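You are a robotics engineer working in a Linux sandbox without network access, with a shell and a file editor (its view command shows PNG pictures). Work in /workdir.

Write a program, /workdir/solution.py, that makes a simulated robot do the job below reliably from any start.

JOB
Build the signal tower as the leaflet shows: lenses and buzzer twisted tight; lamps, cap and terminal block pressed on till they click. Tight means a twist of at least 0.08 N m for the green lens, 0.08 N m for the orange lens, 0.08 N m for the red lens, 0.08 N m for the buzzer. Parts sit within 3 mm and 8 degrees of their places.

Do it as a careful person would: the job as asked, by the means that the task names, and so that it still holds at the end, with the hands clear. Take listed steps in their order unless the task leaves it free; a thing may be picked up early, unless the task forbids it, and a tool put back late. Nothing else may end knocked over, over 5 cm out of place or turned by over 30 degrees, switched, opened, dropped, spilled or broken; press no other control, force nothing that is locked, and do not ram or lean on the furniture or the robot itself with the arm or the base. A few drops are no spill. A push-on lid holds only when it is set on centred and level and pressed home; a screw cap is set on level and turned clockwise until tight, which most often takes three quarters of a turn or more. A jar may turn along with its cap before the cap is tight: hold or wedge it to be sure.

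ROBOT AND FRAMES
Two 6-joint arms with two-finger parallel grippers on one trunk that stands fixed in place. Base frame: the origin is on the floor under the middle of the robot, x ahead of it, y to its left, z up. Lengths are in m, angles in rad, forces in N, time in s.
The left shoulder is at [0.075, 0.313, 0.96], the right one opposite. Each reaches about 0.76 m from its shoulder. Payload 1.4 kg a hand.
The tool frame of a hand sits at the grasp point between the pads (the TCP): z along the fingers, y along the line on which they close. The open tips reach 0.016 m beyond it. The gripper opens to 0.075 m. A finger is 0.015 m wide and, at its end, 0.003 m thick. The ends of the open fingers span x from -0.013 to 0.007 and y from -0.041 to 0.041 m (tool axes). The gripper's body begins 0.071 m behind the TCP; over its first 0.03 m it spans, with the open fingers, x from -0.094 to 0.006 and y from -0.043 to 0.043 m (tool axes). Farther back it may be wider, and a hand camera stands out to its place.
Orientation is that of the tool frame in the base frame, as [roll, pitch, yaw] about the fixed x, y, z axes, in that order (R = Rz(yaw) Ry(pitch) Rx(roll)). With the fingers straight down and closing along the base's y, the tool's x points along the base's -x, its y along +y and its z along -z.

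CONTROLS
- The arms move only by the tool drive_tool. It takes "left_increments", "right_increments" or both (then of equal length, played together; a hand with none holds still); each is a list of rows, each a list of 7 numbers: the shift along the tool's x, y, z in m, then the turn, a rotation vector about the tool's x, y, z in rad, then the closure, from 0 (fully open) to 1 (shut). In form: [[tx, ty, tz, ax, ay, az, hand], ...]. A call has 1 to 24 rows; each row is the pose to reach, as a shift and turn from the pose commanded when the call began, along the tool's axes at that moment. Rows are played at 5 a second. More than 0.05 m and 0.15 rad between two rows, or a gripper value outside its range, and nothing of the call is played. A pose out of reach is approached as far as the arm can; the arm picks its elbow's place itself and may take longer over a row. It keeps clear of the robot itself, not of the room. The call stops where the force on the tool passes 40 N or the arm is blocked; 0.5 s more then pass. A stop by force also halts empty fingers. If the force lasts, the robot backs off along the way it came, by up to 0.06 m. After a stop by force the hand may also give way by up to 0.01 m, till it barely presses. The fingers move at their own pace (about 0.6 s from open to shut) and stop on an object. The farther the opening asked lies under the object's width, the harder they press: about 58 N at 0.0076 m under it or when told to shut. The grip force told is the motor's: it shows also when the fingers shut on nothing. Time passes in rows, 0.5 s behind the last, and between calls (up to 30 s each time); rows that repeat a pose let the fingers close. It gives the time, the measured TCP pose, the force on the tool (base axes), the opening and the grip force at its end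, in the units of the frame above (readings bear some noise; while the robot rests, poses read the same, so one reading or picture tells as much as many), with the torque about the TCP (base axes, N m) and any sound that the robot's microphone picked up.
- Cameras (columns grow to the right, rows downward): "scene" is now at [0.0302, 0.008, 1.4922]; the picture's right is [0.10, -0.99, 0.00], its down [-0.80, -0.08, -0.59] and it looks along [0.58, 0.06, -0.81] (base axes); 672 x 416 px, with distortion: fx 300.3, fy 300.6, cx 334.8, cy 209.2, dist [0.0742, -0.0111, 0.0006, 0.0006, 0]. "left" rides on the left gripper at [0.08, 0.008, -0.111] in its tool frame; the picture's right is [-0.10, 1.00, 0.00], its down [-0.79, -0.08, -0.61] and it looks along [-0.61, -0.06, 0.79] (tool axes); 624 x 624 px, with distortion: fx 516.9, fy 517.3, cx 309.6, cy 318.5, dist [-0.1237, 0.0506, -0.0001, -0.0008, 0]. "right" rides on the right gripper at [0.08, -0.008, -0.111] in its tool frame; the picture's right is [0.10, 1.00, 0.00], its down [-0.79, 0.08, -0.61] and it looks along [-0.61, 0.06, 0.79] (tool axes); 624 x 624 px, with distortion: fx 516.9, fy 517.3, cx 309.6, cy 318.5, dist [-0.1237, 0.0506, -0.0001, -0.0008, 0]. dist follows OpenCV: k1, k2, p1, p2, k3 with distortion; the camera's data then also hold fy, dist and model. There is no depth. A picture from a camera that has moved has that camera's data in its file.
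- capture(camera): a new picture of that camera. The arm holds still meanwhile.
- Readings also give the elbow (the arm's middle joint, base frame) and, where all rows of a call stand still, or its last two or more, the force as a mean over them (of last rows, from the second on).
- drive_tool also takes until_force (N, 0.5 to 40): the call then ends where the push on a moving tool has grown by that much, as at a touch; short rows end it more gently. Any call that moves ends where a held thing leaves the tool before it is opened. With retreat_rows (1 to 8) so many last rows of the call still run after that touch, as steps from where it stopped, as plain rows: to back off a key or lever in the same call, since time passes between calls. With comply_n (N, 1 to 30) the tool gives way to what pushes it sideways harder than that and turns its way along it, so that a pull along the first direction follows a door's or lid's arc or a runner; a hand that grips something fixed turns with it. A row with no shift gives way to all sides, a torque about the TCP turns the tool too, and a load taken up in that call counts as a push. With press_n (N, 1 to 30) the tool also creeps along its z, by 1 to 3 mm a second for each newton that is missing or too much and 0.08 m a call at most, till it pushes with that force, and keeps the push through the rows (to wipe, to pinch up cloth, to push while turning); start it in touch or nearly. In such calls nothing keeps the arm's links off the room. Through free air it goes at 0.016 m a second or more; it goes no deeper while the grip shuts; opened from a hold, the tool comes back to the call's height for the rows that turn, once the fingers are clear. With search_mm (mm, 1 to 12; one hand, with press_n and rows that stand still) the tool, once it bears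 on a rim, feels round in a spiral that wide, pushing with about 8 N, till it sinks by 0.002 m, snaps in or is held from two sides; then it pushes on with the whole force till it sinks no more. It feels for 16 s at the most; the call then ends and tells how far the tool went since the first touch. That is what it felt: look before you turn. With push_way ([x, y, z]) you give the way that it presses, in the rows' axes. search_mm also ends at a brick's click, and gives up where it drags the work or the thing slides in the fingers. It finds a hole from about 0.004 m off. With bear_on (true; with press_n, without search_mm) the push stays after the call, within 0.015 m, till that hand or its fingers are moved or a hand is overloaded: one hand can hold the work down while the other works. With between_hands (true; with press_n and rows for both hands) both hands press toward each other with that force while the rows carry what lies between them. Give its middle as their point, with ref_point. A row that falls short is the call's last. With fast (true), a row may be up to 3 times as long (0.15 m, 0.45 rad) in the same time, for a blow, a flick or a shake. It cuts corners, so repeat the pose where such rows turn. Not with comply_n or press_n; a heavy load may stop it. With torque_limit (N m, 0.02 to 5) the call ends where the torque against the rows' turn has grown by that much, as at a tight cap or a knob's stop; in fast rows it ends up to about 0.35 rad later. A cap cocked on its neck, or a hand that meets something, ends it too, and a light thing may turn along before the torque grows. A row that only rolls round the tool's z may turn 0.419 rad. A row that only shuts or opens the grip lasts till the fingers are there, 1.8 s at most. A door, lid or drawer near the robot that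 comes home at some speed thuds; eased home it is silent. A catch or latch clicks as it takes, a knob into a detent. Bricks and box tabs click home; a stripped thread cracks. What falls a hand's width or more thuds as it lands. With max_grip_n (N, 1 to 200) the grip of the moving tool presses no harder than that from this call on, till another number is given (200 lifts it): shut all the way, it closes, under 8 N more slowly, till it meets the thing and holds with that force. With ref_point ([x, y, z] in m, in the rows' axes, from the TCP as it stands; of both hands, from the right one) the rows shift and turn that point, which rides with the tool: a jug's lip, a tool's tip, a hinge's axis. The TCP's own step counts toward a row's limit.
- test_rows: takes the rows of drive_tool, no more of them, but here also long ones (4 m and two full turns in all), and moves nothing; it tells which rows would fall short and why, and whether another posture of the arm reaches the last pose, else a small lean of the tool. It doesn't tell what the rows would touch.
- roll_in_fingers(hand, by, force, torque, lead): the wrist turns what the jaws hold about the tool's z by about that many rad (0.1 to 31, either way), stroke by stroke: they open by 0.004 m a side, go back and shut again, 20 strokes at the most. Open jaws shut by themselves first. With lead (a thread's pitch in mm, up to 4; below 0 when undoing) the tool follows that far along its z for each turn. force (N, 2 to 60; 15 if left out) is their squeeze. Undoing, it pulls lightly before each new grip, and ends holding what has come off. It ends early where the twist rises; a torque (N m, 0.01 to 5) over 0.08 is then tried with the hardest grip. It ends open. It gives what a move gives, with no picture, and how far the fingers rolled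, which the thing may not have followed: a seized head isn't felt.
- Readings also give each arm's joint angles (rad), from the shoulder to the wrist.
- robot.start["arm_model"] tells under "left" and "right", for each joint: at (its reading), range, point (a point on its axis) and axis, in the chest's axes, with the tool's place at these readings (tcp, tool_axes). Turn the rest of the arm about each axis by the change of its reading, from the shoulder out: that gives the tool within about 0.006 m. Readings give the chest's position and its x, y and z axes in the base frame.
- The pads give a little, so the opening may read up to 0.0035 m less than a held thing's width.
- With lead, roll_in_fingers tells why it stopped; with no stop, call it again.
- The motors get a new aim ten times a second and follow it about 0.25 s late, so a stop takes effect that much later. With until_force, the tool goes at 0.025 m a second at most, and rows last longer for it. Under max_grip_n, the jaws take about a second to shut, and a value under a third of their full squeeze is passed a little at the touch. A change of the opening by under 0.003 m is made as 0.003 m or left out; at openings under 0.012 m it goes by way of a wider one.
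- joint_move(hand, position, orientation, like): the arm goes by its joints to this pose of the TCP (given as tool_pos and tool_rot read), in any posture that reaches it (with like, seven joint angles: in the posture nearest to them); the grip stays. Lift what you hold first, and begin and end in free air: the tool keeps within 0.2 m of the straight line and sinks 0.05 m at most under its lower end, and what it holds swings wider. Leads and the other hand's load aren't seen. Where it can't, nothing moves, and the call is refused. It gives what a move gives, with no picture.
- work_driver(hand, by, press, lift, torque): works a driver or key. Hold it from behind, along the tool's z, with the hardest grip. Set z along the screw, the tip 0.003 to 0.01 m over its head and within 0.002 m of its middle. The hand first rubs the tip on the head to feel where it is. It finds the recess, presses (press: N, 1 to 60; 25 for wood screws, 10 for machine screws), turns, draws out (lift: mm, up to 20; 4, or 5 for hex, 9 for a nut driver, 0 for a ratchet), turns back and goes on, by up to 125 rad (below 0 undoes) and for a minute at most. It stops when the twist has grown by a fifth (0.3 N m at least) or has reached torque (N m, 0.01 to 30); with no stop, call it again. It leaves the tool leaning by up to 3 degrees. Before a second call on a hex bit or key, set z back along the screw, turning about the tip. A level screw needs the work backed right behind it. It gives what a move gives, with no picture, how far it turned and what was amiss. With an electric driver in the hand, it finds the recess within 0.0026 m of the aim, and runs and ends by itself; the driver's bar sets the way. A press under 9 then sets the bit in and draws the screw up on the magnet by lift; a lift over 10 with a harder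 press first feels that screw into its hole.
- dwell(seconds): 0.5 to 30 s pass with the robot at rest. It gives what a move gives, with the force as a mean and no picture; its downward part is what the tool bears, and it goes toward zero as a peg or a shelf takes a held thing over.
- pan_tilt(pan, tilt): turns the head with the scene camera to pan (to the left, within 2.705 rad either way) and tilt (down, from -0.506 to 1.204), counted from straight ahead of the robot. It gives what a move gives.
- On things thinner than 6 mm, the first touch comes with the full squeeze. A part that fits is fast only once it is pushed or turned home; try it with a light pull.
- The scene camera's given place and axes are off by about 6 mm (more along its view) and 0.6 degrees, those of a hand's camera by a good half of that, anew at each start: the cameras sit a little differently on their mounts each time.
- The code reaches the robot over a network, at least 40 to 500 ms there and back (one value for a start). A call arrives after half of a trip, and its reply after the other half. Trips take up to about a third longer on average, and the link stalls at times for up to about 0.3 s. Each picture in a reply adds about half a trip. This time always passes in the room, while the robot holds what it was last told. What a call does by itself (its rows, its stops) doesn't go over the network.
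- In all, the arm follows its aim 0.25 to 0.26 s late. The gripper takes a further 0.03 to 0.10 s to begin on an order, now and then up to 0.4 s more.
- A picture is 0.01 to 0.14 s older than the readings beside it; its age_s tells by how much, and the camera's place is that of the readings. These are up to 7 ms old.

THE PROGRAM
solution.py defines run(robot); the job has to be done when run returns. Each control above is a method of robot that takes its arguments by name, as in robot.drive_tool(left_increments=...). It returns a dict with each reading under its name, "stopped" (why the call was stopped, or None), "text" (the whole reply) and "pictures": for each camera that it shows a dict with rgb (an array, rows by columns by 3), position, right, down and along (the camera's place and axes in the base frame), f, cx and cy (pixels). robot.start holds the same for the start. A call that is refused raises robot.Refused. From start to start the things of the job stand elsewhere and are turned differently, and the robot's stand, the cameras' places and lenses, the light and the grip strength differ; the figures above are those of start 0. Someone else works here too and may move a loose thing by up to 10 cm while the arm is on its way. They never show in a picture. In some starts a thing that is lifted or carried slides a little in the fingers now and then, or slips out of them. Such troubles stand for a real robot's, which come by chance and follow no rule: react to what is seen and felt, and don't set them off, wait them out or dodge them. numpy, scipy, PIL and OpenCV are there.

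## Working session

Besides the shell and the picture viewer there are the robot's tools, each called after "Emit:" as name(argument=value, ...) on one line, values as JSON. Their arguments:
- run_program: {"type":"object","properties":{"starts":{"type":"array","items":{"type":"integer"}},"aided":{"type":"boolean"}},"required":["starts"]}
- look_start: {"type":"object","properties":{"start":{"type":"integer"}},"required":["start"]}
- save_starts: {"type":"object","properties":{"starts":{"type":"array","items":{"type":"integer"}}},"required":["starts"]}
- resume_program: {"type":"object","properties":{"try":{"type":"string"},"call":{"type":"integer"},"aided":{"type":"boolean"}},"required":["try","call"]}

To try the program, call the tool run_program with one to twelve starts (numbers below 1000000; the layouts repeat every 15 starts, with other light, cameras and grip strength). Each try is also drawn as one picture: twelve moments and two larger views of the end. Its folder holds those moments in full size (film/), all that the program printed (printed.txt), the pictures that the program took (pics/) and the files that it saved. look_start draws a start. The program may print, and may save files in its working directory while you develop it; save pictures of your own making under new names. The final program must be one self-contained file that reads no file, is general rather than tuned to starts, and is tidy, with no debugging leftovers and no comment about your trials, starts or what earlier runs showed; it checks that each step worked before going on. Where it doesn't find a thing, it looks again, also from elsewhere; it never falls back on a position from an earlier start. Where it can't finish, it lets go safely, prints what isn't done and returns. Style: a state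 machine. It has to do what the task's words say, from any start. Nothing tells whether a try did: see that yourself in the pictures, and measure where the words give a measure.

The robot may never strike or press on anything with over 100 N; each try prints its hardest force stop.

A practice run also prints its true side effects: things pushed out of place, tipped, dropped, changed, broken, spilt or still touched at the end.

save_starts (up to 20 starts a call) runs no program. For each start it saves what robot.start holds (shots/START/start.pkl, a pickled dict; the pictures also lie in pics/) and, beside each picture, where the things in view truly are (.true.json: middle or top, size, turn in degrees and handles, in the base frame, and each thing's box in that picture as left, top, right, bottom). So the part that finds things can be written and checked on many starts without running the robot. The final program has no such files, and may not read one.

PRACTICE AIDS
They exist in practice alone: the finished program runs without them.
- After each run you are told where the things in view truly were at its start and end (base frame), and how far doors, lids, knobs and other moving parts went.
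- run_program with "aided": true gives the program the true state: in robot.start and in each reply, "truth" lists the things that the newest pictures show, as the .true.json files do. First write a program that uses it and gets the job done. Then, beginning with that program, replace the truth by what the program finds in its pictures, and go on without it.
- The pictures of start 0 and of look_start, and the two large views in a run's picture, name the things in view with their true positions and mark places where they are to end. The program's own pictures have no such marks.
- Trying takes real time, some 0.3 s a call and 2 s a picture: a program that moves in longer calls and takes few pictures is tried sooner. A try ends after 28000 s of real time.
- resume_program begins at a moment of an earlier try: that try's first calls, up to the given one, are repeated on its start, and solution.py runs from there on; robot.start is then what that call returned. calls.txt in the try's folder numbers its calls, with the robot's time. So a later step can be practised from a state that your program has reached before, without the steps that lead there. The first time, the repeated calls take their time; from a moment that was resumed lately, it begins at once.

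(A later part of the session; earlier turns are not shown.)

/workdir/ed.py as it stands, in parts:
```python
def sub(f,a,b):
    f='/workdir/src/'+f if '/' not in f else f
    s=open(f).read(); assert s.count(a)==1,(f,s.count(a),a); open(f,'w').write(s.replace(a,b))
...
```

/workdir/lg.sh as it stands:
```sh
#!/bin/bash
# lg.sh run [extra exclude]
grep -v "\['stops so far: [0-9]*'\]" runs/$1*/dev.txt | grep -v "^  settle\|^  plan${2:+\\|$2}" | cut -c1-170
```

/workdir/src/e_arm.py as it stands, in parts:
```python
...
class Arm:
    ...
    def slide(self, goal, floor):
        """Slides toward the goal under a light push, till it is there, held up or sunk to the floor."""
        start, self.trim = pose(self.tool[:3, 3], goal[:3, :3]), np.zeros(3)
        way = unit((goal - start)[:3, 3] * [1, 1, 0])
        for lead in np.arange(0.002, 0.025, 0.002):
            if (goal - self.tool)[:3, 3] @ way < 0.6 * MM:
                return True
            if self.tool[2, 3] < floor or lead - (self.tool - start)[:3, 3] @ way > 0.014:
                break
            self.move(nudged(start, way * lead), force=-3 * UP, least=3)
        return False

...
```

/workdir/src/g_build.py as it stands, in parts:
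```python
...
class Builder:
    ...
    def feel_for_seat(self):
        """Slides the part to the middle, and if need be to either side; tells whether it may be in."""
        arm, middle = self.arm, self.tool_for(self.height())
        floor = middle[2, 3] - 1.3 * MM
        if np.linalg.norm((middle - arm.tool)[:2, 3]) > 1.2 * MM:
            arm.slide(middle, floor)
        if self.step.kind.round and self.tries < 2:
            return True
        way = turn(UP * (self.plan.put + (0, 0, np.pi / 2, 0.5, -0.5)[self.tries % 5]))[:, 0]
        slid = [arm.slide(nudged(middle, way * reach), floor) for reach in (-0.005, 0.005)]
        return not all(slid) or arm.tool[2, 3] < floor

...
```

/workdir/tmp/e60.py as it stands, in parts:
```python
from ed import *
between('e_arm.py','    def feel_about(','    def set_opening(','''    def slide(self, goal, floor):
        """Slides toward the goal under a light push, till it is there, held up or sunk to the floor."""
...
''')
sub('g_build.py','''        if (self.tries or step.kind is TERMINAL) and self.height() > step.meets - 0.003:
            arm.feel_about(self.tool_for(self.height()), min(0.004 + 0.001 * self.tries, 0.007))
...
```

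```bash
cd /workdir; for r in runs/022_*; do echo "== $r"; grep -E "plan|line_up \[|seat \[|push|back_off \[|slide|XX" $r/dev.txt | tail -n +2 | cut -c1-150; done
```

```text
== runs/022_start0
  plan left 0.8 -1.34 -0.405 part [466.9 -191.1 778.1] -1.33
    line_up [-0.6 -0.1 11.1|0.3 0.2 -0.4] F [-1.4, 1.0, 0.5] Tz -0.02 w 0.013 57.9
    slide False 7 [-1.3 0.3 6.3]
    slide True 6 [-5.1 -0.8 8.0]
    slide False 3 [-3.4 -0.9 3.5]
    seat [-3.4 0.5 3.5|0.2 0.6 -0.2] F [-0.3, 0.3, 0.3] Tz 0 w 0.013 58.4
    push 19 True [-2.0 0.7 1.5|0.4 0.4 -0.2] F [2.1, -2.0, -1.3] Tz -0.1 w 0.013 58.2
== runs/022_start11
  plan right 0.7 0.146 0.91 part [381.2 -234.8 778.0] -1.47
    line_up [0.3 0.3 13.4|0.1 0.3 -0.1] F [-3.3, -1.5, 0.1] Tz 0.01 w 0.0331 55
    seat [-1.1 -0.7 1.3|-0.3 0.6 -0.0] F [0.7, 0.3, 1.3] Tz -0.03 w 0.0331 55
    push 19 True [-0.7 -0.1 0.8|0.1 0.4 -0.2] F [0.8, -0.6, 0.4] Tz 0 w 0.0331 55
== runs/022_start30
  plan left 0.8 -1.33 -0.389 part [467.9 -188.8 778.1] 1.82
    line_up [0.6 0.0 11.6|-0.2 0.3 0.1] F [0.3, 1.4, 0.5] Tz 0.02 w 0.0129 58.6
    slide True 3 [0.2 0.2 8.0]
    slide False 3 [-4.2 -0.2 6.2]
    slide False 0 [-4.2 -0.2 6.2]
    seat [-4.0 1.4 6.2|-0.3 -0.1 0.0] F [1.9, -0.3, 0.3] Tz -0.03 w 0.0129 57.8
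    push 19 True [-2.6 1.0 1.2|-0.0 0.6 0.1] F [-0.9, 1.2, 1.3] Tz -0.08 w 0.0129 58.2
== runs/022_start4
  plan right 0.75 1.27 1.24 part [384.5 -183.1 777.7] 1.32
    line_up [0.2 -0.7 11.2|-0.3 0.6 -0.1] F [-1.3, -0.5, -0.4] Tz 0.02 w 0.0129 54.1
    seat [-1.0 -2.4 2.5|-1.1 0.8 -0.2] F [-2.0, -1.2, 0.4] Tz 0.03 w 0.0129 54.1
    push 19 True [-1.2 -0.8 1.0|-0.7 0.9 -0.0] F [0.5, 1.0, -0.6] Tz -0.07 w 0.0129 54.4
== runs/022_start41
  plan right 0.75 0.0824 0.916 part [392.4 -230.5 778.1] 1.64
    line_up [-0.6 -0.5 10.6|-0.1 -0.1 -0.5] F [-1.0, -0.2, 0.2] Tz -0.01 w 0.033 55.1
    slide True 5 [-0.4 0.2 1.2]
    slide False 0 [-0.4 0.2 1.2]
    slide False 0 [-0.4 0.2 1.2]
    seat [-0.4 -0.2 1.2|-1.0 2.3 -0.5] F [-2.4, -1.5, 4.1] Tz 0 w 0.0329 54.7
    push 19 True [-0.3 -1.0 1.0|-0.3 0.3 -0.5] F [-0.6, -0.1, -0.5] Tz -0.05 w 0.033 55
== runs/022_start56
  plan left 0.75 -1.49 -0.631 part [386.0 -226.5 779.1] 1.68
    line_up [-0.0 0.2 12.3|-0.3 0.3 0.2] F [-2.9, 1.1, 1.3] Tz -0.04 w 0.0129 55.4
    seat [-0.7 0.5 4.1|0.1 0.5 -0.0] F [-1.4, 0.8, 5.1] Tz 0.01 w 0.0129 54.9
    push 19 True [-1.3 -1.0 -1.4|-0.3 0.7 -0.2] F [-1.0, 1.4, 0.1] Tz -0.07 w 0.0129 54.7
```

```bash
cd /workdir; PYTHONPATH=. python3 - <<'EOF'
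from ed import *
sub('g_build.py','for reach in (-0.005, 0.005)]','for reach in (-0.007, 0.006)]')
sub('e_arm.py','np.arange(0.002, 0.025, 0.002)','np.arange(0.002, 0.03, 0.002)')
EOF
python3 mk.py devrun.py
```

```text
(no output)
```

Emit:
run_program(starts=[46,47,48,49,50,51,52,53,54,55,57,58])

```text
start 46: the program ran to its end; ended at 1208 s after 567 calls; force stops 0; side effects: none; picture: runs/023_start46/film.png
truly, at the start (base frame, m): tower foot middle [0.527, 0.091, 0.765], turned -75.0 degrees; joint ring middle [0.362, -0.209, 0.769], turned -63.0 degrees; joint ring middle [0.441, -0.367, 0.769], turned -63.0 degrees; joint ring middle [0.433, -0.174, 0.769], turned -63.0 degrees; joint ring middle [0.512, -0.331, 0.769], turned -63.0 degrees; green lamp middle [0.384, 0.463, 0.774], turned -91.0 degrees; orange lamp middle [0.381, 0.287, 0.774], turned -91.0 degrees; orange lens middle [0.462, 0.374, 0.781], turned -91.0 degrees; red lamp middle [0.382, 0.375, 0.774], turned -91.0 degrees; red lens middle [0.549, 0.461, 0.781], turned -91.0 degrees; buzzer middle [0.509, -0.135, 0.776], turned -63.0 degrees; tower cap middle [0.588, -0.293, 0.767], turned -63.0 degrees; terminal block middle [0.401, -0.288, 0.765], turned -63.0 degrees; tower fittings board middle [0.473, -0.252, 0.753], turned -63.0 degrees; tower parts board middle [0.462, 0.374, 0.75], turned -91.0 degrees
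truly, at the end (base frame, m): tower foot middle [0.527, 0.091, 0.765], turned -77.0 degrees; joint ring middle [0.527, 0.092, 0.894], turned 4.0 degrees; joint ring middle [0.527, 0.091, 0.857], turned 7.0 degrees; green lens middle [0.527, 0.091, 0.807], turned 65.0 degrees; orange lens middle [0.527, 0.091, 0.844], turned 55.0 degrees; red lens middle [0.527, 0.091, 0.881], turned 47.0 degrees; buzzer middle [0.527, 0.091, 0.913], turned 137.0 degrees; tower cap middle [0.527, 0.091, 0.93], turned -24.0 degrees; terminal block middle [0.506, 0.033, 0.768], turned -76.0 degrees; tower parts board middle [0.462, 0.374, 0.75], turned -91.0 degrees; tower fittings board middle [0.473, -0.252, 0.753], turned -63.0 degrees
joint ring: it isn't home
The tower is built.

start 47: the program ran to its end; ended at 1278 s after 537 calls; force stops 0; side effects: none; picture: runs/023_start47/film.png
truly, at the start (base frame, m): tower foot middle [0.506, 0.043, 0.765], turned -104.0 degrees; joint ring middle [0.382, -0.191, 0.769], turned -74.0 degrees; joint ring middle [0.429, -0.36, 0.769], turned -74.0 degrees; joint ring middle [0.46, -0.169, 0.769], turned -74.0 degrees; joint ring middle [0.506, -0.339, 0.769], turned -74.0 degrees; green lamp middle [0.382, 0.385, 0.774], turned -91.0 degrees; green lens middle [0.545, 0.206, 0.781], turned -91.0 degrees; orange lamp middle [0.38, 0.209, 0.774], turned -91.0 degrees; orange lens middle [0.461, 0.295, 0.781], turned -91.0 degrees; red lamp middle [0.381, 0.297, 0.774], turned -91.0 degrees; red lens middle [0.547, 0.382, 0.781], turned -91.0 degrees; buzzer middle [0.541, -0.146, 0.776], turned -74.0 degrees; tower cap middle [0.588, -0.316, 0.767], turned -74.0 degrees; terminal block middle [0.406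, -0.275, 0.765], turned -74.0 degrees; tower parts board middle [0.461, 0.295, 0.75], turned -91.0 degrees; tower fittings board middle [0.483, -0.254, 0.753], turned -74.0 degrees
truly, at the end (base frame, m): tower foot middle [0.506, 0.043, 0.765], turned -105.0 degrees; joint ring middle [0.506, 0.043, 0.82], turned -53.0 degrees; joint ring middle [0.505, 0.043, 0.894], turned -54.0 degrees; joint ring middle [0.505, 0.042, 0.782], turned -54.0 degrees; joint ring middle [0.506, 0.043, 0.857], turned -53.0 degrees; green lens middle [0.506, 0.043, 0.807], turned 69.0 degrees; orange lens middle [0.506, 0.043, 0.844], turned 54.0 degrees; red lamp middle [0.506, 0.043, 0.879], turned -121.0 degrees; red lens middle [0.506, 0.043, 0.881], turned 49.0 degrees; buzzer middle [0.506, 0.043, 0.913], turned 124.0 degrees; tower cap middle [0.506, 0.043, 0.93], turned -36.0 degrees; terminal block middle [0.459, 0.001, 0.768], turned -105.0 degrees; tower fittings board middle [0.483, -0.254, 0.753], turned -74.0 degrees; tower parts board middle [0.461, 0.295, 0.75], turned -91.0 degrees
The tower is built.

start 48: the program ran to its end; ended at 1171 s after 517 calls; force stops 0; side effects: none; picture: runs/023_start48/film.png
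truly, at the start (base frame, m): tower foot middle [0.555, 0.013, 0.765], turned -5.0 degrees; joint ring middle [0.363, -0.243, 0.769], turned -66.0 degrees; joint ring middle [0.433, -0.404, 0.769], turned -66.0 degrees; joint ring middle [0.436, -0.211, 0.769], turned -66.0 degrees; joint ring middle [0.506, -0.373, 0.769], turned -66.0 degrees; green lamp middle [0.463, 0.366, 0.774], turned -85.0 degrees; green lens middle [0.641, 0.204, 0.781], turned -85.0 degrees; orange lamp middle [0.477, 0.19, 0.774], turned -85.0 degrees; orange lens middle [0.549, 0.285, 0.781], turned -85.0 degrees; red lamp middle [0.47, 0.278, 0.774], turned -85.0 degrees; red lens middle [0.627, 0.379, 0.781], turned -85.0 degrees; buzzer middle [0.514, -0.177, 0.776], turned -66.0 degrees; tower cap middle [0.584, -0.338, 0.767], turned -66.0 degrees; terminal block middle [0.398, -0.324, 0.765], turned -66.0 degrees; tower fittings board middle [0.471, -0.292, 0.753], turned -66.0 degrees; tower parts board middle [0.549, 0.285, 0.75], turned -85.0 degrees
truly, at the end (base frame, m): tower foot middle [0.555, 0.014, 0.765], turned -5.0 degrees; joint ring middle [0.554, 0.013, 0.82], turned -58.0 degrees; joint ring middle [0.555, 0.014, 0.894], turned -3.0 degrees; joint ring middle [0.555, 0.014, 0.857], turned -4.0 degrees; green lens middle [0.555, 0.014, 0.807], turned 74.0 degrees; orange lens middle [0.555, 0.014, 0.844], turned 67.0 degrees; red lamp middle [0.555, 0.014, 0.879], turned -112.0 degrees; red lens middle [0.555, 0.014, 0.881], turned 57.0 degrees; buzzer middle [0.555, 0.014, 0.913], turned 131.0 degrees; tower cap middle [0.555, 0.014, 0.93], turned -30.0 degrees; terminal block middle [0.603, -0.025, 0.768], turned -4.0 degrees; tower fittings board middle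 [0.471, -0.292, 0.753], turned -66.0 degrees; tower parts board middle [0.549, 0.285, 0.75], turned -85.0 degrees
The tower is built.

start 49: the program ran to its end; ended at 1136 s after 530 calls; force stops 0; side effects: none; picture: runs/023_start49/film.png
truly, at the start (base frame, m): tower foot middle [0.422, 0.141, 0.765], turned 67.0 degrees; joint ring middle [0.407, -0.098, 0.769], turned -107.0 degrees; joint ring middle [0.356, -0.266, 0.769], turned -107.0 degrees; joint ring middle [0.483, -0.121, 0.769], turned -107.0 degrees; joint ring middle [0.433, -0.289, 0.769], turned -107.0 degrees; green lamp middle [0.397, 0.518, 0.774], turned -97.0 degrees; green lens middle [0.54, 0.324, 0.781], turned -97.0 degrees; orange lamp middle [0.376, 0.343, 0.774], turned -97.0 degrees; orange lens middle [0.466, 0.421, 0.781], turned -97.0 degrees; red lamp middle [0.387, 0.431, 0.774], turned -97.0 degrees; red lens middle [0.561, 0.498, 0.781], turned -97.0 degrees; buzzer middle [0.565, -0.145, 0.776], turned -107.0 degrees; tower cap middle [0.514, -0.314, 0.767], turned -107.0 degrees; terminal block middle [0.382, -0.182, 0.765], turned -107.0 degrees; tower parts board middle [0.466, 0.421, 0.75], turned -97.0 degrees; tower fittings board middle [0.458, -0.205, 0.753], turned -107.0 degrees
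truly, at the end (base frame, m): tower foot middle [0.421, 0.142, 0.765], turned 65.0 degrees; joint ring middle [0.421, 0.142, 0.782], turned -98.0 degrees; joint ring middle [0.421, 0.142, 0.857], turned -41.0 degrees; joint ring middle [0.421, 0.142, 0.82], turned -97.0 degrees; joint ring middle [0.421, 0.142, 0.894], turned -40.0 degrees; green lens middle [0.421, 0.142, 0.807], turned 54.0 degrees; orange lens middle [0.421, 0.142, 0.844], turned 42.0 degrees; red lamp middle [0.421, 0.142, 0.879], turned -144.0 degrees; red lens middle [0.421, 0.142, 0.881], turned 36.0 degrees; buzzer middle [0.421, 0.142, 0.913], turned 107.0 degrees; tower cap middle [0.421, 0.142, 0.93], turned -54.0 degrees; terminal block middle [0.474, 0.175, 0.768], turned -115.0 degrees; tower fittings board middle [0.458, -0.205, 0.753], turned -107.0 degrees; tower parts board middle [0.466, 0.421, 0.75], turned -97.0 degrees
The tower is built.

start 50: the program ran to its end; ended at 1222 s after 529 calls; force stops 0; side effects: none; picture: runs/023_start50/film.png
truly, at the start (base frame, m): tower foot middle [0.502, 0.197, 0.765], turned 89.0 degrees; joint ring middle [0.355, 0.052, 0.769], turned -99.0 degrees; joint ring middle [0.327, -0.122, 0.769], turned -99.0 degrees; joint ring middle [0.434, 0.039, 0.769], turned -99.0 degrees; joint ring middle [0.406, -0.134, 0.769], turned -99.0 degrees; green lamp middle [0.418, 0.546, 0.774], turned -89.0 degrees; green lens middle [0.585, 0.371, 0.781], turned -89.0 degrees; orange lamp middle [0.42, 0.37, 0.774], turned -89.0 degrees; orange lens middle [0.499, 0.458, 0.781], turned -89.0 degrees; red lamp middle [0.419, 0.458, 0.774], turned -89.0 degrees; red lens middle [0.583, 0.547, 0.781], turned -89.0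 degrees; buzzer middle [0.518, 0.026, 0.776], turned -99.0 degrees; tower cap middle [0.49, -0.148, 0.767], turned -99.0 degrees; terminal block middle [0.341, -0.035, 0.765], turned -99.0 degrees; tower parts board middle [0.499, 0.458, 0.75], turned -89.0 degrees; tower fittings board middle [0.42, -0.048, 0.753], turned -99.0 degrees
truly, at the end (base frame, m): tower foot middle [0.501, 0.197, 0.765], turned 86.0 degrees; joint ring middle [0.5, 0.198, 0.82], turned -49.0 degrees; joint ring middle [0.501, 0.198, 0.894], turned -48.0 degrees; joint ring middle [0.501, 0.197, 0.782], turned -104.0 degrees; joint ring middle [0.501, 0.198, 0.857], turned -47.0 degrees; green lens middle [0.501, 0.197, 0.807], turned 66.0 degrees; orange lens middle [0.501, 0.197, 0.844], turned 54.0 degrees; red lens middle [0.501, 0.197, 0.881], turned 51.0 degrees; buzzer middle [0.501, 0.197, 0.913], turned 110.0 degrees; tower cap middle [0.501, 0.197, 0.93], turned -66.0 degrees; terminal block middle [0.538, 0.247, 0.768], turned -93.0 degrees; tower parts board middle [0.499, 0.458, 0.75], turned -89.0 degrees; tower fittings board middle [0.42, -0.048, 0.753], turned -99.0 degrees
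buzzer: it isn't where it was
The tower is built.

start 51: the program ran to its end; ended at 1230 s after 556 calls; force stops 0; side effects: none; picture: runs/023_start51/film.png
truly, at the start (base frame, m): tower foot middle [0.521, 0.022, 0.765], turned 3.0 degrees; joint ring middle [0.415, -0.26, 0.769], turned -76.0 degrees; joint ring middle [0.459, -0.431, 0.769], turned -76.0 degrees; joint ring middle [0.493, -0.24, 0.769], turned -76.0 degrees; joint ring middle [0.537, -0.411, 0.769], turned -76.0 degrees; green lamp middle [0.453, 0.415, 0.774], turned -102.0 degrees; green lens middle [0.576, 0.207, 0.781], turned -102.0 degrees; orange lamp middle [0.415, 0.243, 0.774], turned -102.0 degrees; orange lens middle [0.512, 0.311, 0.781], turned -102.0 degrees; red lamp middle [0.434, 0.329, 0.774], turned -102.0 degrees; red lens middle [0.614, 0.379, 0.781], turned -102.0 degrees; buzzer middle [0.575, -0.219, 0.776], turned -76.0 degrees; tower cap middle [0.619, -0.39, 0.767], turned -76.0 degrees; terminal block middle [0.437, -0.345, 0.765], turned -76.0 degrees; tower parts board middle [0.512, 0.311, 0.75], turned -102.0 degrees; tower fittings board middle [0.515, -0.325, 0.753], turned -76.0 degrees
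truly, at the end (base frame, m): tower foot middle [0.521, 0.023, 0.765], turned 2.0 degrees; joint ring middle [0.521, 0.022, 0.82], turned -65.0 degrees; joint ring middle [0.52, 0.022, 0.894], turned 0.0 degrees; joint ring middle [0.52, 0.023, 0.857], turned 1.0 degrees; green lens middle [0.521, 0.023, 0.807], turned 56.0 degrees; orange lens middle [0.521, 0.023, 0.844], turned 47.0 degrees; red lamp middle [0.52, 0.023, 0.879], turned -138.0 degrees; red lens middle [0.521, 0.023, 0.881], turned 38.0 degrees; buzzer middle [0.521, 0.023, 0.913], turned 133.0 degrees; tower cap middle [0.521, 0.023, 0.93], turned -32.0 degrees; terminal block middle [0.574, -0.009, 0.768], turned 3.0 degrees; tower fittings board middle [0.515, -0.325, 0.753], turned -76.0 degrees; tower parts board middle [0.512, 0.311, 0.75], turned -102.0 degrees
The tower is built.

start 52: the program ran to its end; ended at 1342 s after 593 calls; force stops 0; side effects: none; picture: runs/023_start52/film.png
truly, at the start (base frame, m): tower foot middle [0.522, 0.024, 0.765], turned -128.0 degrees; joint ring middle [0.451, -0.171, 0.769], turned -94.0 degrees; joint ring middle [0.439, -0.347, 0.769], turned -94.0 degrees; joint ring middle [0.531, -0.177, 0.769], turned -94.0 degrees; joint ring middle [0.518, -0.352, 0.769], turned -94.0 degrees; green lamp middle [0.426, 0.4, 0.774], turned -71.0 degrees; orange lamp middle [0.483, 0.233, 0.774], turned -71.0 degrees; orange lens middle [0.53, 0.343, 0.781], turned -71.0 degrees; red lamp middle [0.455, 0.317, 0.774], turned -71.0 degrees; red lens middle [0.582, 0.453, 0.781], turned -71.0 degrees; buzzer middle [0.616, -0.183, 0.776], turned -94.0 degrees; tower cap middle [0.604, -0.358, 0.767], turned -94.0 degrees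; terminal block middle [0.445, -0.259, 0.765], turned -94.0 degrees; tower fittings board middle [0.525, -0.265, 0.753], turned -94.0 degrees; tower parts board middle [0.53, 0.343, 0.75], turned -71.0 degrees
truly, at the end (base frame, m): tower foot middle [0.521, 0.024, 0.765], turned -129.0 degrees; joint ring middle [0.521, 0.024, 0.82], turned -55.0 degrees; joint ring middle [0.522, 0.024, 0.894], turned -53.0 degrees; joint ring middle [0.521, 0.024, 0.782], turned -56.0 degrees; joint ring middle [0.522, 0.024, 0.857], turned -53.0 degrees; green lens middle [0.521, 0.024, 0.807], turned 77.0 degrees; orange lens middle [0.521, 0.024, 0.844], turned 72.0 degrees; red lamp middle [0.521, 0.025, 0.879], turned -105.0 degrees; red lens middle [0.521, 0.024, 0.881], turned 61.0 degrees; buzzer middle [0.521, 0.024, 0.913], turned 109.0 degrees; tower cap middle [0.521, 0.024, 0.93], turned -52.0 degrees; terminal block middle [0.462, 0.005, 0.768], turned -129.0 degrees; tower fittings board middle [0.525, -0.265, 0.753], turned -94.0 degrees; tower parts board middle [0.53, 0.343, 0.75], turned -71.0 degrees
The tower is built.

start 53: the program ran to its end; ended at 1234 s after 536 calls; force stops 0; side effects: none; picture: runs/023_start53/film.png
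truly, at the start (base frame, m): tower foot middle [0.471, 0.026, 0.765], turned -178.0 degrees; joint ring middle [0.313, -0.171, 0.769], turned -87.0 degrees; joint ring middle [0.323, -0.347, 0.769], turned -87.0 degrees; joint ring middle [0.393, -0.166, 0.769], turned -87.0 degrees; joint ring middle [0.403, -0.342, 0.769], turned -87.0 degrees; green lamp middle [0.326, 0.44, 0.774], turned -72.0 degrees; green lens middle [0.537, 0.324, 0.781], turned -72.0 degrees; orange lamp middle [0.38, 0.273, 0.774], turned -72.0 degrees; orange lens middle [0.429, 0.381, 0.781], turned -72.0 degrees; red lamp middle [0.353, 0.356, 0.774], turned -72.0 degrees; red lens middle [0.482, 0.491, 0.781], turned -72.0 degrees; buzzer middle [0.477, -0.161, 0.776], turned -87.0 degrees; tower cap middle [0.488, -0.337, 0.767], turned -87.0 degrees; terminal block middle [0.318, -0.259, 0.765], turned -87.0 degrees; tower parts board middle [0.429, 0.381, 0.75], turned -72.0 degrees; tower fittings board middle [0.398, -0.254, 0.753], turned -87.0 degrees
truly, at the end (base frame, m): tower foot middle [0.471, 0.027, 0.765], turned -179.0 degrees; joint ring middle [0.47, 0.027, 0.82], turned -52.0 degrees; joint ring middle [0.471, 0.027, 0.894], turned -51.0 degrees; joint ring middle [0.47, 0.027, 0.782], turned -53.0 degrees; joint ring middle [0.47, 0.026, 0.857], turned -50.0 degrees; green lens middle [0.471, 0.027, 0.807], turned 70.0 degrees; orange lens middle [0.471, 0.027, 0.844], turned 62.0 degrees; red lamp middle [0.47, 0.027, 0.879], turned -117.0 degrees; red lens middle [0.471, 0.027, 0.881], turned 49.0 degrees; buzzer middle [0.471, 0.027, 0.913], turned 113.0 degrees; tower cap middle [0.471, 0.027, 0.93], turned -42.0 degrees; terminal block middle [0.418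, 0.06, 0.768], turned 1.0 degrees; tower fittings board middle [0.398, -0.254, 0.753], turned -87.0 degrees; tower parts board middle [0.429, 0.381, 0.75], turned -72.0 degrees
The tower is built.

start 54: the program ran to its end; ended at 1355 s after 627 calls; force stops 0; side effects: none; picture: runs/023_start54/film.png
truly, at the start (base frame, m): tower foot middle [0.517, -0.036, 0.765], turned -157.0 degrees; joint ring middle [0.366, -0.216, 0.769], turned -104.0 degrees; joint ring middle [0.323, -0.387, 0.769], turned -104.0 degrees; joint ring middle [0.444, -0.236, 0.769], turned -104.0 degrees; joint ring middle [0.4, -0.406, 0.769], turned -104.0 degrees; green lamp middle [0.378, 0.309, 0.774], turned -82.0 degrees; green lens middle [0.566, 0.158, 0.781], turned -82.0 degrees; orange lamp middle [0.402, 0.135, 0.774], turned -82.0 degrees; orange lens middle [0.469, 0.233, 0.781], turned -82.0 degrees; red lamp middle [0.39, 0.222, 0.774], turned -82.0 degrees; red lens middle [0.541, 0.332, 0.781], turned -82.0 degrees; buzzer middle [0.526, -0.257, 0.776], turned -104.0 degrees; tower cap middle [0.483, -0.427, 0.767], turned -104.0 degrees; terminal block middle [0.345, -0.301, 0.765], turned -104.0 degrees; tower fittings board middle [0.422, -0.321, 0.753], turned -104.0 degrees; tower parts board middle [0.469, 0.233, 0.75], turned -82.0 degrees
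truly, at the end (base frame, m): tower foot middle [0.517, -0.036, 0.765], turned -157.0 degrees; joint ring middle [0.517, -0.036, 0.82], turned -115.0 degrees; joint ring middle [0.516, -0.036, 0.894], turned -59.0 degrees; joint ring middle [0.517, -0.036, 0.782], turned -60.0 degrees; joint ring middle [0.516, -0.036, 0.857], turned -59.0 degrees; green lens middle [0.517, -0.036, 0.807], turned 77.0 degrees; orange lens middle [0.517, -0.036, 0.844], turned 70.0 degrees; red lamp middle [0.517, -0.036, 0.879], turned -106.0 degrees; red lens middle [0.517, -0.036, 0.881], turned 57.0 degrees; buzzer middle [0.517, -0.036, 0.913], turned 101.0 degrees; tower cap middle [0.517, -0.036, 0.93], turned -57.0 degrees; terminal block middle [0.456, -0.024, 0.768], turned 23.0 degrees; tower fittings board middle [0.422, -0.321, 0.753], turned -104.0 degrees; tower parts board middle [0.469, 0.233, 0.75], turned -82.0 degrees; bench scale middle [0.15, 0.8, 0.869], turned 180.0 degrees
green lamp: it isn't home
The tower is built.

start 55: the program ran to its end; ended at 1284 s after 570 calls; force stops 0; side effects: none; picture: runs/023_start55/film.png
truly, at the start (base frame, m): tower foot middle [0.438, 0.162, 0.765], turned -89.0 degrees; joint ring middle [0.32, 0.011, 0.769], turned -89.0 degrees; joint ring middle [0.323, -0.165, 0.769], turned -89.0 degrees; joint ring middle [0.4, 0.012, 0.769], turned -89.0 degrees; joint ring middle [0.403, -0.164, 0.769], turned -89.0 degrees; green lamp middle [0.321, 0.561, 0.774], turned -77.0 degrees; green lens middle [0.522, 0.427, 0.781], turned -77.0 degrees; orange lamp middle [0.361, 0.39, 0.774], turned -77.0 degrees; orange lens middle [0.419, 0.494, 0.781], turned -77.0 degrees; red lamp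 middle [0.341, 0.476, 0.774], turned -77.0 degrees; red lens middle [0.482, 0.599, 0.781], turned -77.0 degrees; buzzer middle [0.485, 0.013, 0.776], turned -89.0 degrees; tower cap middle [0.487, -0.163, 0.767], turned -89.0 degrees; terminal block middle [0.321, -0.077, 0.765], turned -89.0 degrees; tower fittings board middle [0.401, -0.076, 0.753], turned -89.0 degrees; tower parts board middle [0.419, 0.494, 0.75], turned -77.0 degrees
truly, at the end (base frame, m): tower foot middle [0.438, 0.162, 0.765], turned -89.0 degrees; joint ring middle [0.438, 0.162, 0.82], turned -54.0 degrees; joint ring middle [0.438, 0.162, 0.894], turned -54.0 degrees; joint ring middle [0.438, 0.162, 0.782], turned -55.0 degrees; joint ring middle [0.438, 0.163, 0.857], turned -55.0 degrees; green lens middle [0.438, 0.162, 0.807], turned 63.0 degrees; orange lens middle [0.438, 0.162, 0.844], turned 59.0 degrees; red lens middle [0.438, 0.162, 0.881], turned 48.0 degrees; buzzer middle [0.438, 0.162, 0.913], turned 104.0 degrees; tower cap middle [0.438, 0.162, 0.93], turned -53.0 degrees; terminal block middle [0.405, 0.109, 0.768], turned -88.0 degrees; tower parts board middle [0.419, 0.494, 0.75], turned -77.0 degrees; tower fittings board middle [0.401, -0.076, 0.753], turned -89.0 degrees
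buzzer: the left arm stopped: stopped in row 10 (left hand): the held thing left the tool; the commanded pose is now the measured one
The tower is built.

start 57: the program ran to its end; ended at 1140 s after 541 calls; force stops 0; side effects: none; picture: runs/023_start57/film.png
truly, at the start (base frame, m): tower foot middle [0.477, 0.096, 0.765], turned -41.0 degrees; joint ring middle [0.485, -0.115, 0.769], turned -109.0 degrees; joint ring middle [0.427, -0.281, 0.769], turned -109.0 degrees; joint ring middle [0.561, -0.141, 0.769], turned -109.0 degrees; joint ring middle [0.503, -0.307, 0.769], turned -109.0 degrees; green lamp middle [0.468, 0.518, 0.774], turned -95.0 degrees; green lens middle [0.618, 0.329, 0.781], turned -95.0 degrees; orange lamp middle [0.453, 0.342, 0.774], turned -95.0 degrees; orange lens middle [0.54, 0.423, 0.781], turned -95.0 degrees; red lamp middle [0.461, 0.43, 0.774], turned -95.0 degrees; red lens middle [0.632, 0.504, 0.781], turned -95.0 degrees; buzzer middle [0.641, -0.169, 0.776], turned -109.0 degrees; tower cap middle [0.584, -0.335, 0.767], turned -109.0 degrees; terminal block middle [0.456, -0.198, 0.765], turned -109.0 degrees; tower parts board middle [0.54, 0.423, 0.75], turned -95.0 degrees; tower fittings board middle [0.532, -0.224, 0.753], turned -109.0 degrees
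truly, at the end (base frame, m): tower foot middle [0.475, 0.095, 0.765], turned -44.0 degrees; joint ring middle [0.475, 0.095, 0.857], turned -50.0 degrees; joint ring middle [0.475, 0.095, 0.82], turned -106.0 degrees; joint ring middle [0.475, 0.095, 0.894], turned -84.0 degrees; green lens middle [0.475, 0.095, 0.807], turned 54.0 degrees; orange lens middle [0.475, 0.095, 0.844], turned 42.0 degrees; red lamp middle [0.475, 0.095, 0.879], turned -142.0 degrees; red lens middle [0.475, 0.095, 0.881], turned 37.0 degrees; buzzer middle [0.475, 0.095, 0.913], turned 99.0 degrees; tower cap middle [0.475, 0.095, 0.93], turned -62.0 degrees; terminal block middle [0.489, 0.035, 0.768], turned -44.0 degrees; tower fittings board middle [0.532, -0.224, 0.753], turned -109.0 degrees; tower parts board middle [0.54, 0.423, 0.75], turned -95.0 degrees
The tower is built.

start 58: the program ran to its end; ended at 310 s after 81 calls; force stops 0; side effects: none; picture: runs/023_start58/film.png
truly, at the start (base frame, m): tower foot middle [0.57, 0.03, 0.765], turned 36.0 degrees; joint ring middle [0.464, -0.145, 0.769], turned -113.0 degrees; joint ring middle [0.394, -0.306, 0.769], turned -113.0 degrees; joint ring middle [0.538, -0.177, 0.769], turned -113.0 degrees; joint ring middle [0.468, -0.338, 0.769], turned -113.0 degrees; green lamp middle [0.421, 0.371, 0.774], turned -79.0 degrees; green lens middle [0.617, 0.231, 0.781], turned -79.0 degrees; orange lamp middle [0.455, 0.199, 0.774], turned -79.0 degrees; orange lens middle [0.517, 0.3, 0.781], turned -79.0 degrees; red lamp middle [0.438, 0.285, 0.774], turned -79.0 degrees; red lens middle [0.583, 0.403, 0.781], turned -79.0 degrees; buzzer middle [0.615, -0.21, 0.776], turned -113.0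 degrees; tower cap middle [0.545, -0.372, 0.767], turned -113.0 degrees; terminal block middle [0.429, -0.225, 0.765], turned -113.0 degrees; tower fittings board middle [0.502, -0.257, 0.753], turned -113.0 degrees; tower parts board middle [0.517, 0.3, 0.75], turned -79.0 degrees
truly, at the end (base frame, m): tower foot middle [0.57, 0.03, 0.765], turned 36.0 degrees; joint ring middle [0.464, -0.145, 0.769], turned -113.0 degrees; joint ring middle [0.394, -0.306, 0.769], turned -113.0 degrees; joint ring middle [0.538, -0.177, 0.769], turned -113.0 degrees; joint ring middle [0.468, -0.338, 0.769], turned -113.0 degrees; green lamp middle [0.421, 0.371, 0.774], turned -79.0 degrees; green lens middle [0.617, 0.231, 0.781], turned -79.0 degrees; orange lamp middle [0.455, 0.199, 0.774], turned -79.0 degrees; orange lens middle [0.517, 0.3, 0.781], turned -79.0 degrees; red lamp middle [0.438, 0.285, 0.774], turned -79.0 degrees; red lens middle [0.583, 0.403, 0.781], turned -79.0 degrees; buzzer middle [0.615, -0.21, 0.776], turned -113.0 degrees; tower cap middle [0.545, -0.372, 0.767], turned -113.0 degrees; terminal block middle [0.429, -0.225, 0.765], turned -113.0 degrees; tower fittings board middle [0.502, -0.257, 0.753], turned -113.0 degrees; tower parts board middle [0.517, 0.3, 0.75], turned -79.0 degrees
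terminal block: it isn't where it was
terminal block: it isn't where it was
terminal block: it isn't where it was
terminal block: a pose is out of reach
terminal block: a pose is out of reach
terminal block: it isn't where it was
terminal block: a pose is out of reach
terminal block: a pose is out of reach
Not done: terminal block, joint ring, green lamp, green lens, joint ring, orange lamp, orange lens, joint ring, red lamp, red lens, joint ring, buzzer, cap
```

```bash
cd /workdir; ./lg.sh 023_start58 | head -70; ls runs/023_start58/pics | head -40
```

```text
## start 0 terminal block call 0 foot [0.0 0.0]
## survey 0 terminal block call 4 foot [0.0 0.0]
  scene pic 1
## calibrate 0 terminal block call 6 foot [567.9 33.6]
  fit 0 find_fingers [-4.2 -2.5 -0.8|-0.4 -0.0 -0.0] sup 0.94 sc 0.79 n 236 0.4s
  fit 1 see_tower [2.4 -0.8 -3.4|-0.8 1.0 0.0] sup 0.95 sc 0.73 n 310 1.1s
  fit 2 see_tower [-0.2 -2.4 1.2|0.5 -0.2 -0.0] sup 0.94 sc 0.69 n 380 1.4s
  fit 3 see_tower [-0.4 -1.6 0.6|-0.5 0.2 -0.0] sup 0.93 sc 0.69 n 381 1.2s
  fit 4 see_tower [0.3 -0.1 0.6|-0.2 -0.0 0.0] sup 0.96 sc 0.68 n 394 0.7s
## calibrate 0 terminal block call 18 foot [569.4 32.1]
  fit 5 find_fingers [1.6 6.3 -3.1|0.2 -0.2 0.1] sup 0.95 sc 0.82 n 226 0.4s
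  fit 6 see_tower [6.6 23.5 20.0|3.2 -7.3 0.0] sup 0.97 sc 0.74 n 298 0.9s
  fit 7 see_tower [0.1 0.3 -0.9|-0.1 0.4 0.0] sup 0.97 sc 0.72 n 363 1.1s
  fit 8 see_tower [-0.5 -0.5 0.4|-0.4 -0.1 0.0] sup 0.96 sc 0.70 n 381 1.3s
  fit 9 see_tower [-0.6 -1.0 0.5|-0.2 0.0 -0.0] sup 0.94 sc 0.70 n 387 0.8s
## choose 0 terminal block call 30 foot [569.0 31.8]
## approach 0 terminal block call 30 foot [569.0 31.8]
  fit 10 see_part [7.7 0.2 23.2|-1.9 -1.8 65.1] sup 1.00 sc 0.79 n 123 3.0s
  fit 11 see_part [8.9 -0.5 23.7|-2.1 -1.4 66.1] sup 0.99 sc 0.79 n 114 3.5s
  XX approach 0 terminal block Setback("it isn't where it was")
## recover 0 terminal block call 35 foot [569.0 31.8]
## survey 0 terminal block call 37 foot [569.0 31.8]
  scene pic 14
## choose 0 terminal block call 39 foot [566.8 32.2]
## approach 0 terminal block call 39 foot [566.8 32.2]
  fit 12 see_part [7.5 0.9 23.2|-1.9 -1.8 65.5] sup 0.98 sc 0.79 n 132 3.2s
  fit 13 see_part [8.5 -0.8 23.6|-2.2 -1.3 66.1] sup 0.99 sc 0.80 n 114 3.9s
  XX approach 0 terminal block Setback("it isn't where it was")
## recover 0 terminal block call 44 foot [566.8 32.2]
## survey 0 terminal block call 46 foot [566.8 32.2]
  scene pic 17
## choose 0 terminal block call 48 foot [571.7 33.8]
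## approach 0 terminal block call 48 foot [571.7 33.8]
  fit 14 see_part [7.4 -3.9 23.3|-1.9 -1.7 65.1] sup 0.98 sc 0.80 n 114 3.2s
  fit 15 see_part [8.7 -5.5 24.3|-2.1 -1.5 66.1] sup 0.98 sc 0.79 n 114 3.6s
  XX approach 0 terminal block Setback("it isn't where it was")
## recover 0 terminal block call 53 foot [571.7 33.8]
## survey 0 terminal block call 55 foot [571.7 33.8]
  scene pic 20
## choose 0 terminal block call 57 foot [568.2 34.9]
## approach 0 terminal block call 57 foot [568.2 34.9]
  XX approach 0 terminal block Setback('a pose is out of reach')
## recover 0 terminal block call 57 foot [568.2 34.9]
## survey 0 terminal block call 59 foot [568.2 34.9]
  scene pic 21
## choose 0 terminal block call 61 foot [570.4 31.2]
## approach 0 terminal block call 61 foot [570.4 31.2]
  XX approach 0 terminal block Setback('a pose is out of reach')
## recover 0 terminal block call 61 foot [570.4 31.2]
## survey 0 terminal block call 63 foot [570.4 31.2]
  scene pic 22
## choose 0 terminal block call 65 foot [568.8 34.8]
## approach 0 terminal block call 65 foot [568.8 34.8]
  !! 67 drive_tool ['left hand out of reach, approached as far as the arm can: row 19 (row 19: the arm would me'] tool [296.9 294.0 991.1] w 0.075
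  !! 68 drive_tool ['left hand out of reach, approached as far as the arm can: row 1 (row 1: the arm would meet'] tool [213.3 203.8 871.2] w 0.075
  fit 16 see_part [12.7 16.3 31.1|2.3 0.3 91.4] sup 0.00 sc 0.06 n 117 3.0s
  fit 17 see_part [30.6 7.0 11.2|25.4 27.4 82.2] sup 0.00 sc 0.13 n 92 3.2s
  XX approach 0 terminal block Setback("it isn't where it was")
## recover 0 terminal block call 71 foot [568.8 34.8]
## survey 0 terminal block call 73 foot [568.8 34.8]
  scene pic 25
## choose 0 terminal block call 75 foot [566.2 32.2]
## approach 0 terminal block call 75 foot [566.2 32.2]
  XX approach 0 terminal block Setback('a pose is out of reach')
## recover 0 terminal block call 75 foot [566.2 32.2]
## survey 0 terminal block call 77 foot [566.2 32.2]
  scene pic 26
## choose 0 terminal block call 79 foot [568.2 34.9]
## approach 0 terminal block call 79 foot [568.2 34.9]
  XX approach 0 terminal block Setback('a pose is out of reach')
000_left.json
000_left.png
000_right.json
000_right.png
000_scene.json
000_scene.png
007_scene.json
007_scene.png
011_left.json
011_left.png
012_left.json
012_left.png
015_left.json
015_left.png
018_left.json
018_left.png
020_left.json
020_left.png
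027_right.json
027_right.png
028_right.json
028_right.png
031_right.json
031_right.png
033_right.json
033_right.png
036_right.json
036_right.png
043_right.json
043_right.png
046_right.json
046_right.png
051_scene.json
051_scene.png
055_right.json
055_right.png
058_right.json
058_right.png
063_scene.json
063_scene.png
```

```bash
cd /workdir; tail -4 runs/023_start58/dev.txt; for r in runs/018_* runs/019_* runs/023_*; do echo -n "$(basename $r) "; grep -E "fit (1|6) see_tower" $r/dev.txt | awk '{printf "%s %s %s %s | ", $4,$5,$6,$7}'; awk '/^## approach/{a=1} a&&/see_part/{gsub(/\|.*/,"",$6); printf "%s ", $6; a=0}' $r/dev.txt; echo; done | cut -c1-190
```

```text
## give_up 0 terminal block call 79 foot [568.2 34.9]
left off [0.1, 0.5, -0.4, -0.6, -0.1, -2.2] gain [-0.5, 0.4, 0.1, -0.4, 0.0, 0.7] play 0.00148
right off [-0.1, 1.6, 1.4, 3.7, -1.1, 1.0] gain [-0.5, 0.4, -1.4, 1.5, -0.5, 0.4] play 0.0022
END done 0
018_start0 [-5.5 -1.4 0.5|-1.4 -0.5 | [-3.9 1.7 -0.7|0.5 -0.1 | -0.9 
018_start1 [-6.3 -7.7 3.1|-0.7 -1.8 | [-1.0 -13.2 -10.5|-4.9 0.6 | -2.9 0.7 -1.5 -1.8 3.1 -0.4 1.0 -0.2 -0.3 -1.5 0.6 0.7 -0.5 
018_start10 [5.2 0.6 -5.2|-0.6 1.0 | [5.5 -14.3 -8.3|-1.0 2.9 | -6.4 0.1 -0.2 0.8 -2.1 1.6 -1.2 -0.2 3.3 -1.2 -0.9 2.1 -1.4 -1.5 
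018_start11 [-1.5 12.0 -8.3|-0.7 2.2 | [-1.2 9.7 1.2|1.8 -0.1 | 3.6 1.6 2.7 -0.5 1.9 -2.6 0.1 -0.5 -0.3 0.3 0.4 -0.5 -0.3 
018_start12 [4.8 -10.1 7.4|-3.3 -2.2 | [3.8 -5.5 -3.8|-0.4 0.9 | -5.0 0.7 -3.0 -2.0 -1.4 -5.0 -0.5 -1.2 2.5 -2.5 -1.5 -0.3 -2.0 1.2 
018_start13 [-1.7 3.1 -2.9|-0.5 1.0 | [4.5 26.4 19.3|3.1 -7.0 | 20.0 -0.6 -1.6 -1.8 -0.6 -0.1 0.1 1.6 -0.6 -0.6 0.7 55.0 52.5 54.8 55.2 -0.4 1.9 
018_start14 [-7.2 -0.5 6.0|-1.3 -3.1 | [-7.4 32.9 23.8|7.1 -3.6 | 1.3 0.0 2.6 -1.7 1.5 -1.7 0.7 21.1 -0.7 -0.5 1.9 -1.6 0.3 
018_start3 [-8.6 3.0 -4.1|0.1 0.9 | [-4.8 3.4 -1.4|-0.4 -0.3 | -2.5 -0.7 -1.9 -1.9 0.6 -0.2 -0.5 -0.8 -0.3 -1.3 0.6 0.1 -0.3 
018_start4 [-4.3 0.6 -5.5|0.0 0.8 | [-5.1 15.4 12.0|4.2 -1.2 | 3.3 -0.6 -1.3 -0.4 -0.7 -1.8 -0.4 -0.7 -1.6 -0.4 -0.5 -1.4 0.9 
018_start6 [7.9 -10.2 4.2|-2.3 -1.7 | [-1.1 -5.7 -6.8|2.4 2.9 | -0.6 -0.7 -1.0 -1.8 -0.2 0.4 0.3 0.8 -0.2 -1.2 0.6 -0.1 1.3 
018_start8 [4.8 -15.7 4.6|-2.9 -1.0 | [7.5 -11.5 -7.9|-2.3 0.6 | -1.5 -0.1 1.0 -1.3 0.3 -1.3 1.1 0.8 0.4 -0.8 0.5 1.1 -0.2 0.6 
018_start9 [-7.6 -5.3 4.7|-2.8 -0.6 | [-1.3 13.8 11.3|1.7 -4.4 | 0.7 -0.7 0.3 -1.0 0.9 2.4 0.6 -0.0 0.3 0.2 -0.3 0.4 1.1 0.6 -1.2 0.4 
019_start30 [-7.1 -10.9 0.3|-1.4 -0.6 | [-5.0 -4.2 -0.2|0.6 -0.2 | -2.9 
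019_start31 [0.7 -14.0 3.1|-0.6 -1.7 | [3.6 -17.7 -9.8|-4.9 0.6 | -4.4 1.5 0.1 -1.7 2.6 -0.8 0.8 -0.1 -0.0 -1.1 0.4 0.8 -0.2 
019_start32 [-7.6 -16.2 5.4|-3.2 -1.4 | [-7.4 -0.2 2.2|0.9 -1.0 | -0.8 -0.1 0.8 -1.5 1.6 0.9 0.6 -0.6 -0.3 -0.2 0.4 -0.6 -0.1 
019_start33 [-3.3 -9.8 -4.8|0.2 0.9 | [-1.2 -5.3 -1.2|-0.4 -0.4 | -2.2 -0.9 -1.9 -26.5 1.0 0.5 -0.2 -1.2 -0.6 -1.4 0.6 0.2 0.0 
019_start34 [10.6 1.3 -6.1|-0.1 0.7 | [4.7 15.7 12.0|4.4 -1.3 | -0.7 0.5 -0.9 -1.1 -0.5 -1.7 -0.3 1.0 -1.3 -0.3 -0.3 -1.2 0.7 
019_start35 [-9.9 -1.4 -7.6|-0.2 1.7 | [-10.0 10.1 10.8|2.8 -1.2 | 0.4 0.2 -1.2 -0.9 0.3 -1.3 -0.4 3.2 -2.7 -1.2 2.7 -0.9 2.5 
019_start36 [9.2 -10.8 3.9|-2.2 -1.7 | [0.2 -5.1 -7.1|2.4 2.8 | -1.3 -0.1 -1.3 -1.9 0.1 0.8 0.3 1.0 -0.1 -1.7 0.3 0.4 1.4 
019_start37 [5.5 -10.8 9.4|-3.8 -2.6 | [6.4 17.1 13.0|3.6 -4.3 | 4.1 -0.6 0.0 -2.5 0.5 -0.9 -0.6 1.6 0.2 -0.9 1.3 -1.2 1.5 
019_start38 [0.2 -3.5 4.0|-3.0 -0.9 | [3.5 -3.4 -8.5|-2.3 0.6 | -0.9 -0.7 1.4 -1.5 0.9 -0.6 0.8 0.3 -0.5 0.5 0.8 -0.2 0.5 
019_start39 [-33.9 25.8 3.0|-2.8 -0.4 | [-18.3 37.5 10.7|2.1 -4.2 | 3.5 -0.9 1.2 -1.7 1.5 0.2 -0.4 -0.1 -0.2 -0.5 1.2 -1.3 1.3 
019_start40 [-3.7 -6.0 -5.6|-0.7 0.9 | [-1.2 -17.9 -7.4|-1.1 3.1 | 0.8 -0.2 0.1 -2.0 1.1 -1.1 -0.1 2.6 -1.5 -1.2 2.5 -0.9 -6.2 
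019_start41 [-17.4 9.8 -7.2|-0.8 2.4 | [-11.6 7.1 2.1|1.6 -0.1 | 0.1 
023_start46 [-0.8 -10.6 3.3|-0.8 -1.8 | [2.6 -14.0 -10.9|-4.9 0.6 | -1.6 1.1 -1.3 -1.5 3.6 -0.7 0.7 -0.1 0.0 -1.5 0.7 0.9 -0.5 
023_start47 [-6.6 -9.3 5.1|-3.4 -1.2 | [-6.7 4.3 2.2|0.8 -1.0 | -0.2 0.2 0.2 -1.0 1.6 0.3 0.3 -0.7 -0.2 -0.6 0.7 0.0 -0.4 
023_start48 [-9.9 10.0 -4.0|0.1 0.8 | [-5.8 7.2 -1.0|-0.6 -0.2 | -3.2 -0.2 -3.0 -1.7 1.1 -0.2 -0.5 -0.5 -0.3 -1.7 0.6 0.1 -0.5 
023_start49 [-4.6 1.8 -5.5|-0.1 0.9 | [-5.0 16.0 12.1|4.3 -1.3 | 3.5 -1.0 -0.9 -1.3 -0.9 -0.9 -0.6 0.6 -1.1 0.1 -0.4 -1.5 0.9 
023_start50 [12.1 -2.2 -8.7|-0.1 1.7 | [3.9 9.2 10.6|3.0 -1.1 | 0.6 -0.2 -1.1 -0.9 -0.4 -1.9 -0.5 3.0 -1.7 -0.5 2.3 -1.0 0.3 1.7 
023_start51 [8.5 -12.9 4.6|-2.1 -1.5 | [-0.1 -7.3 -6.9|2.3 3.0 | 0.7 -0.5 -1.0 -2.1 -0.2 -0.8 0.6 0.7 -0.2 -1.6 0.3 -0.3 1.1 
023_start52 [7.0 -12.4 9.5|-3.6 -2.5 | [7.5 16.5 12.7|3.6 -4.2 | 2.5 -0.9 0.5 -2.5 0.4 -0.8 -0.5 1.6 0.2 -0.7 0.9 -1.3 1.5 
023_start53 [12.5 -8.6 3.8|-2.9 -1.1 | [12.1 -6.6 -8.3|-2.2 0.6 | -1.6 -0.7 0.7 -0.9 0.9 -1.1 0.4 0.5 -0.8 0.1 1.0 -0.3 0.6 
023_start54 [5.1 -11.5 3.8|-3.0 -0.7 | [7.7 11.2 11.6|1.6 -4.2 | 2.2 -1.0 2.8 -0.8 1.1 2.6 0.7 -0.5 -0.5 0.2 1.3 -0.9 0.6 
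023_start55 [-10.9 3.6 -4.8|-0.6 1.1 | [-5.5 -11.5 -7.4|-1.2 3.2 | -5.3 -0.1 0.7 -2.2 1.2 -1.1 -0.8 2.7 -1.0 -1.2 2.4 -1.3 -0.8 -1.8 
023_start57 [5.3 -8.0 7.7|-3.3 -2.3 | [4.2 -4.0 -3.7|-0.6 0.8 | -4.2 1.1 -2.5 -1.1 -1.4 -4.0 -2.1 2.1 -2.6 -0.2 -0.2 -2.3 1.5 
023_start58 [2.4 -0.8 -3.4|-0.8 1.0 | [6.6 23.5 20.0|3.2 -7.3 | 23.2 23.2 23.3 31.1 
```

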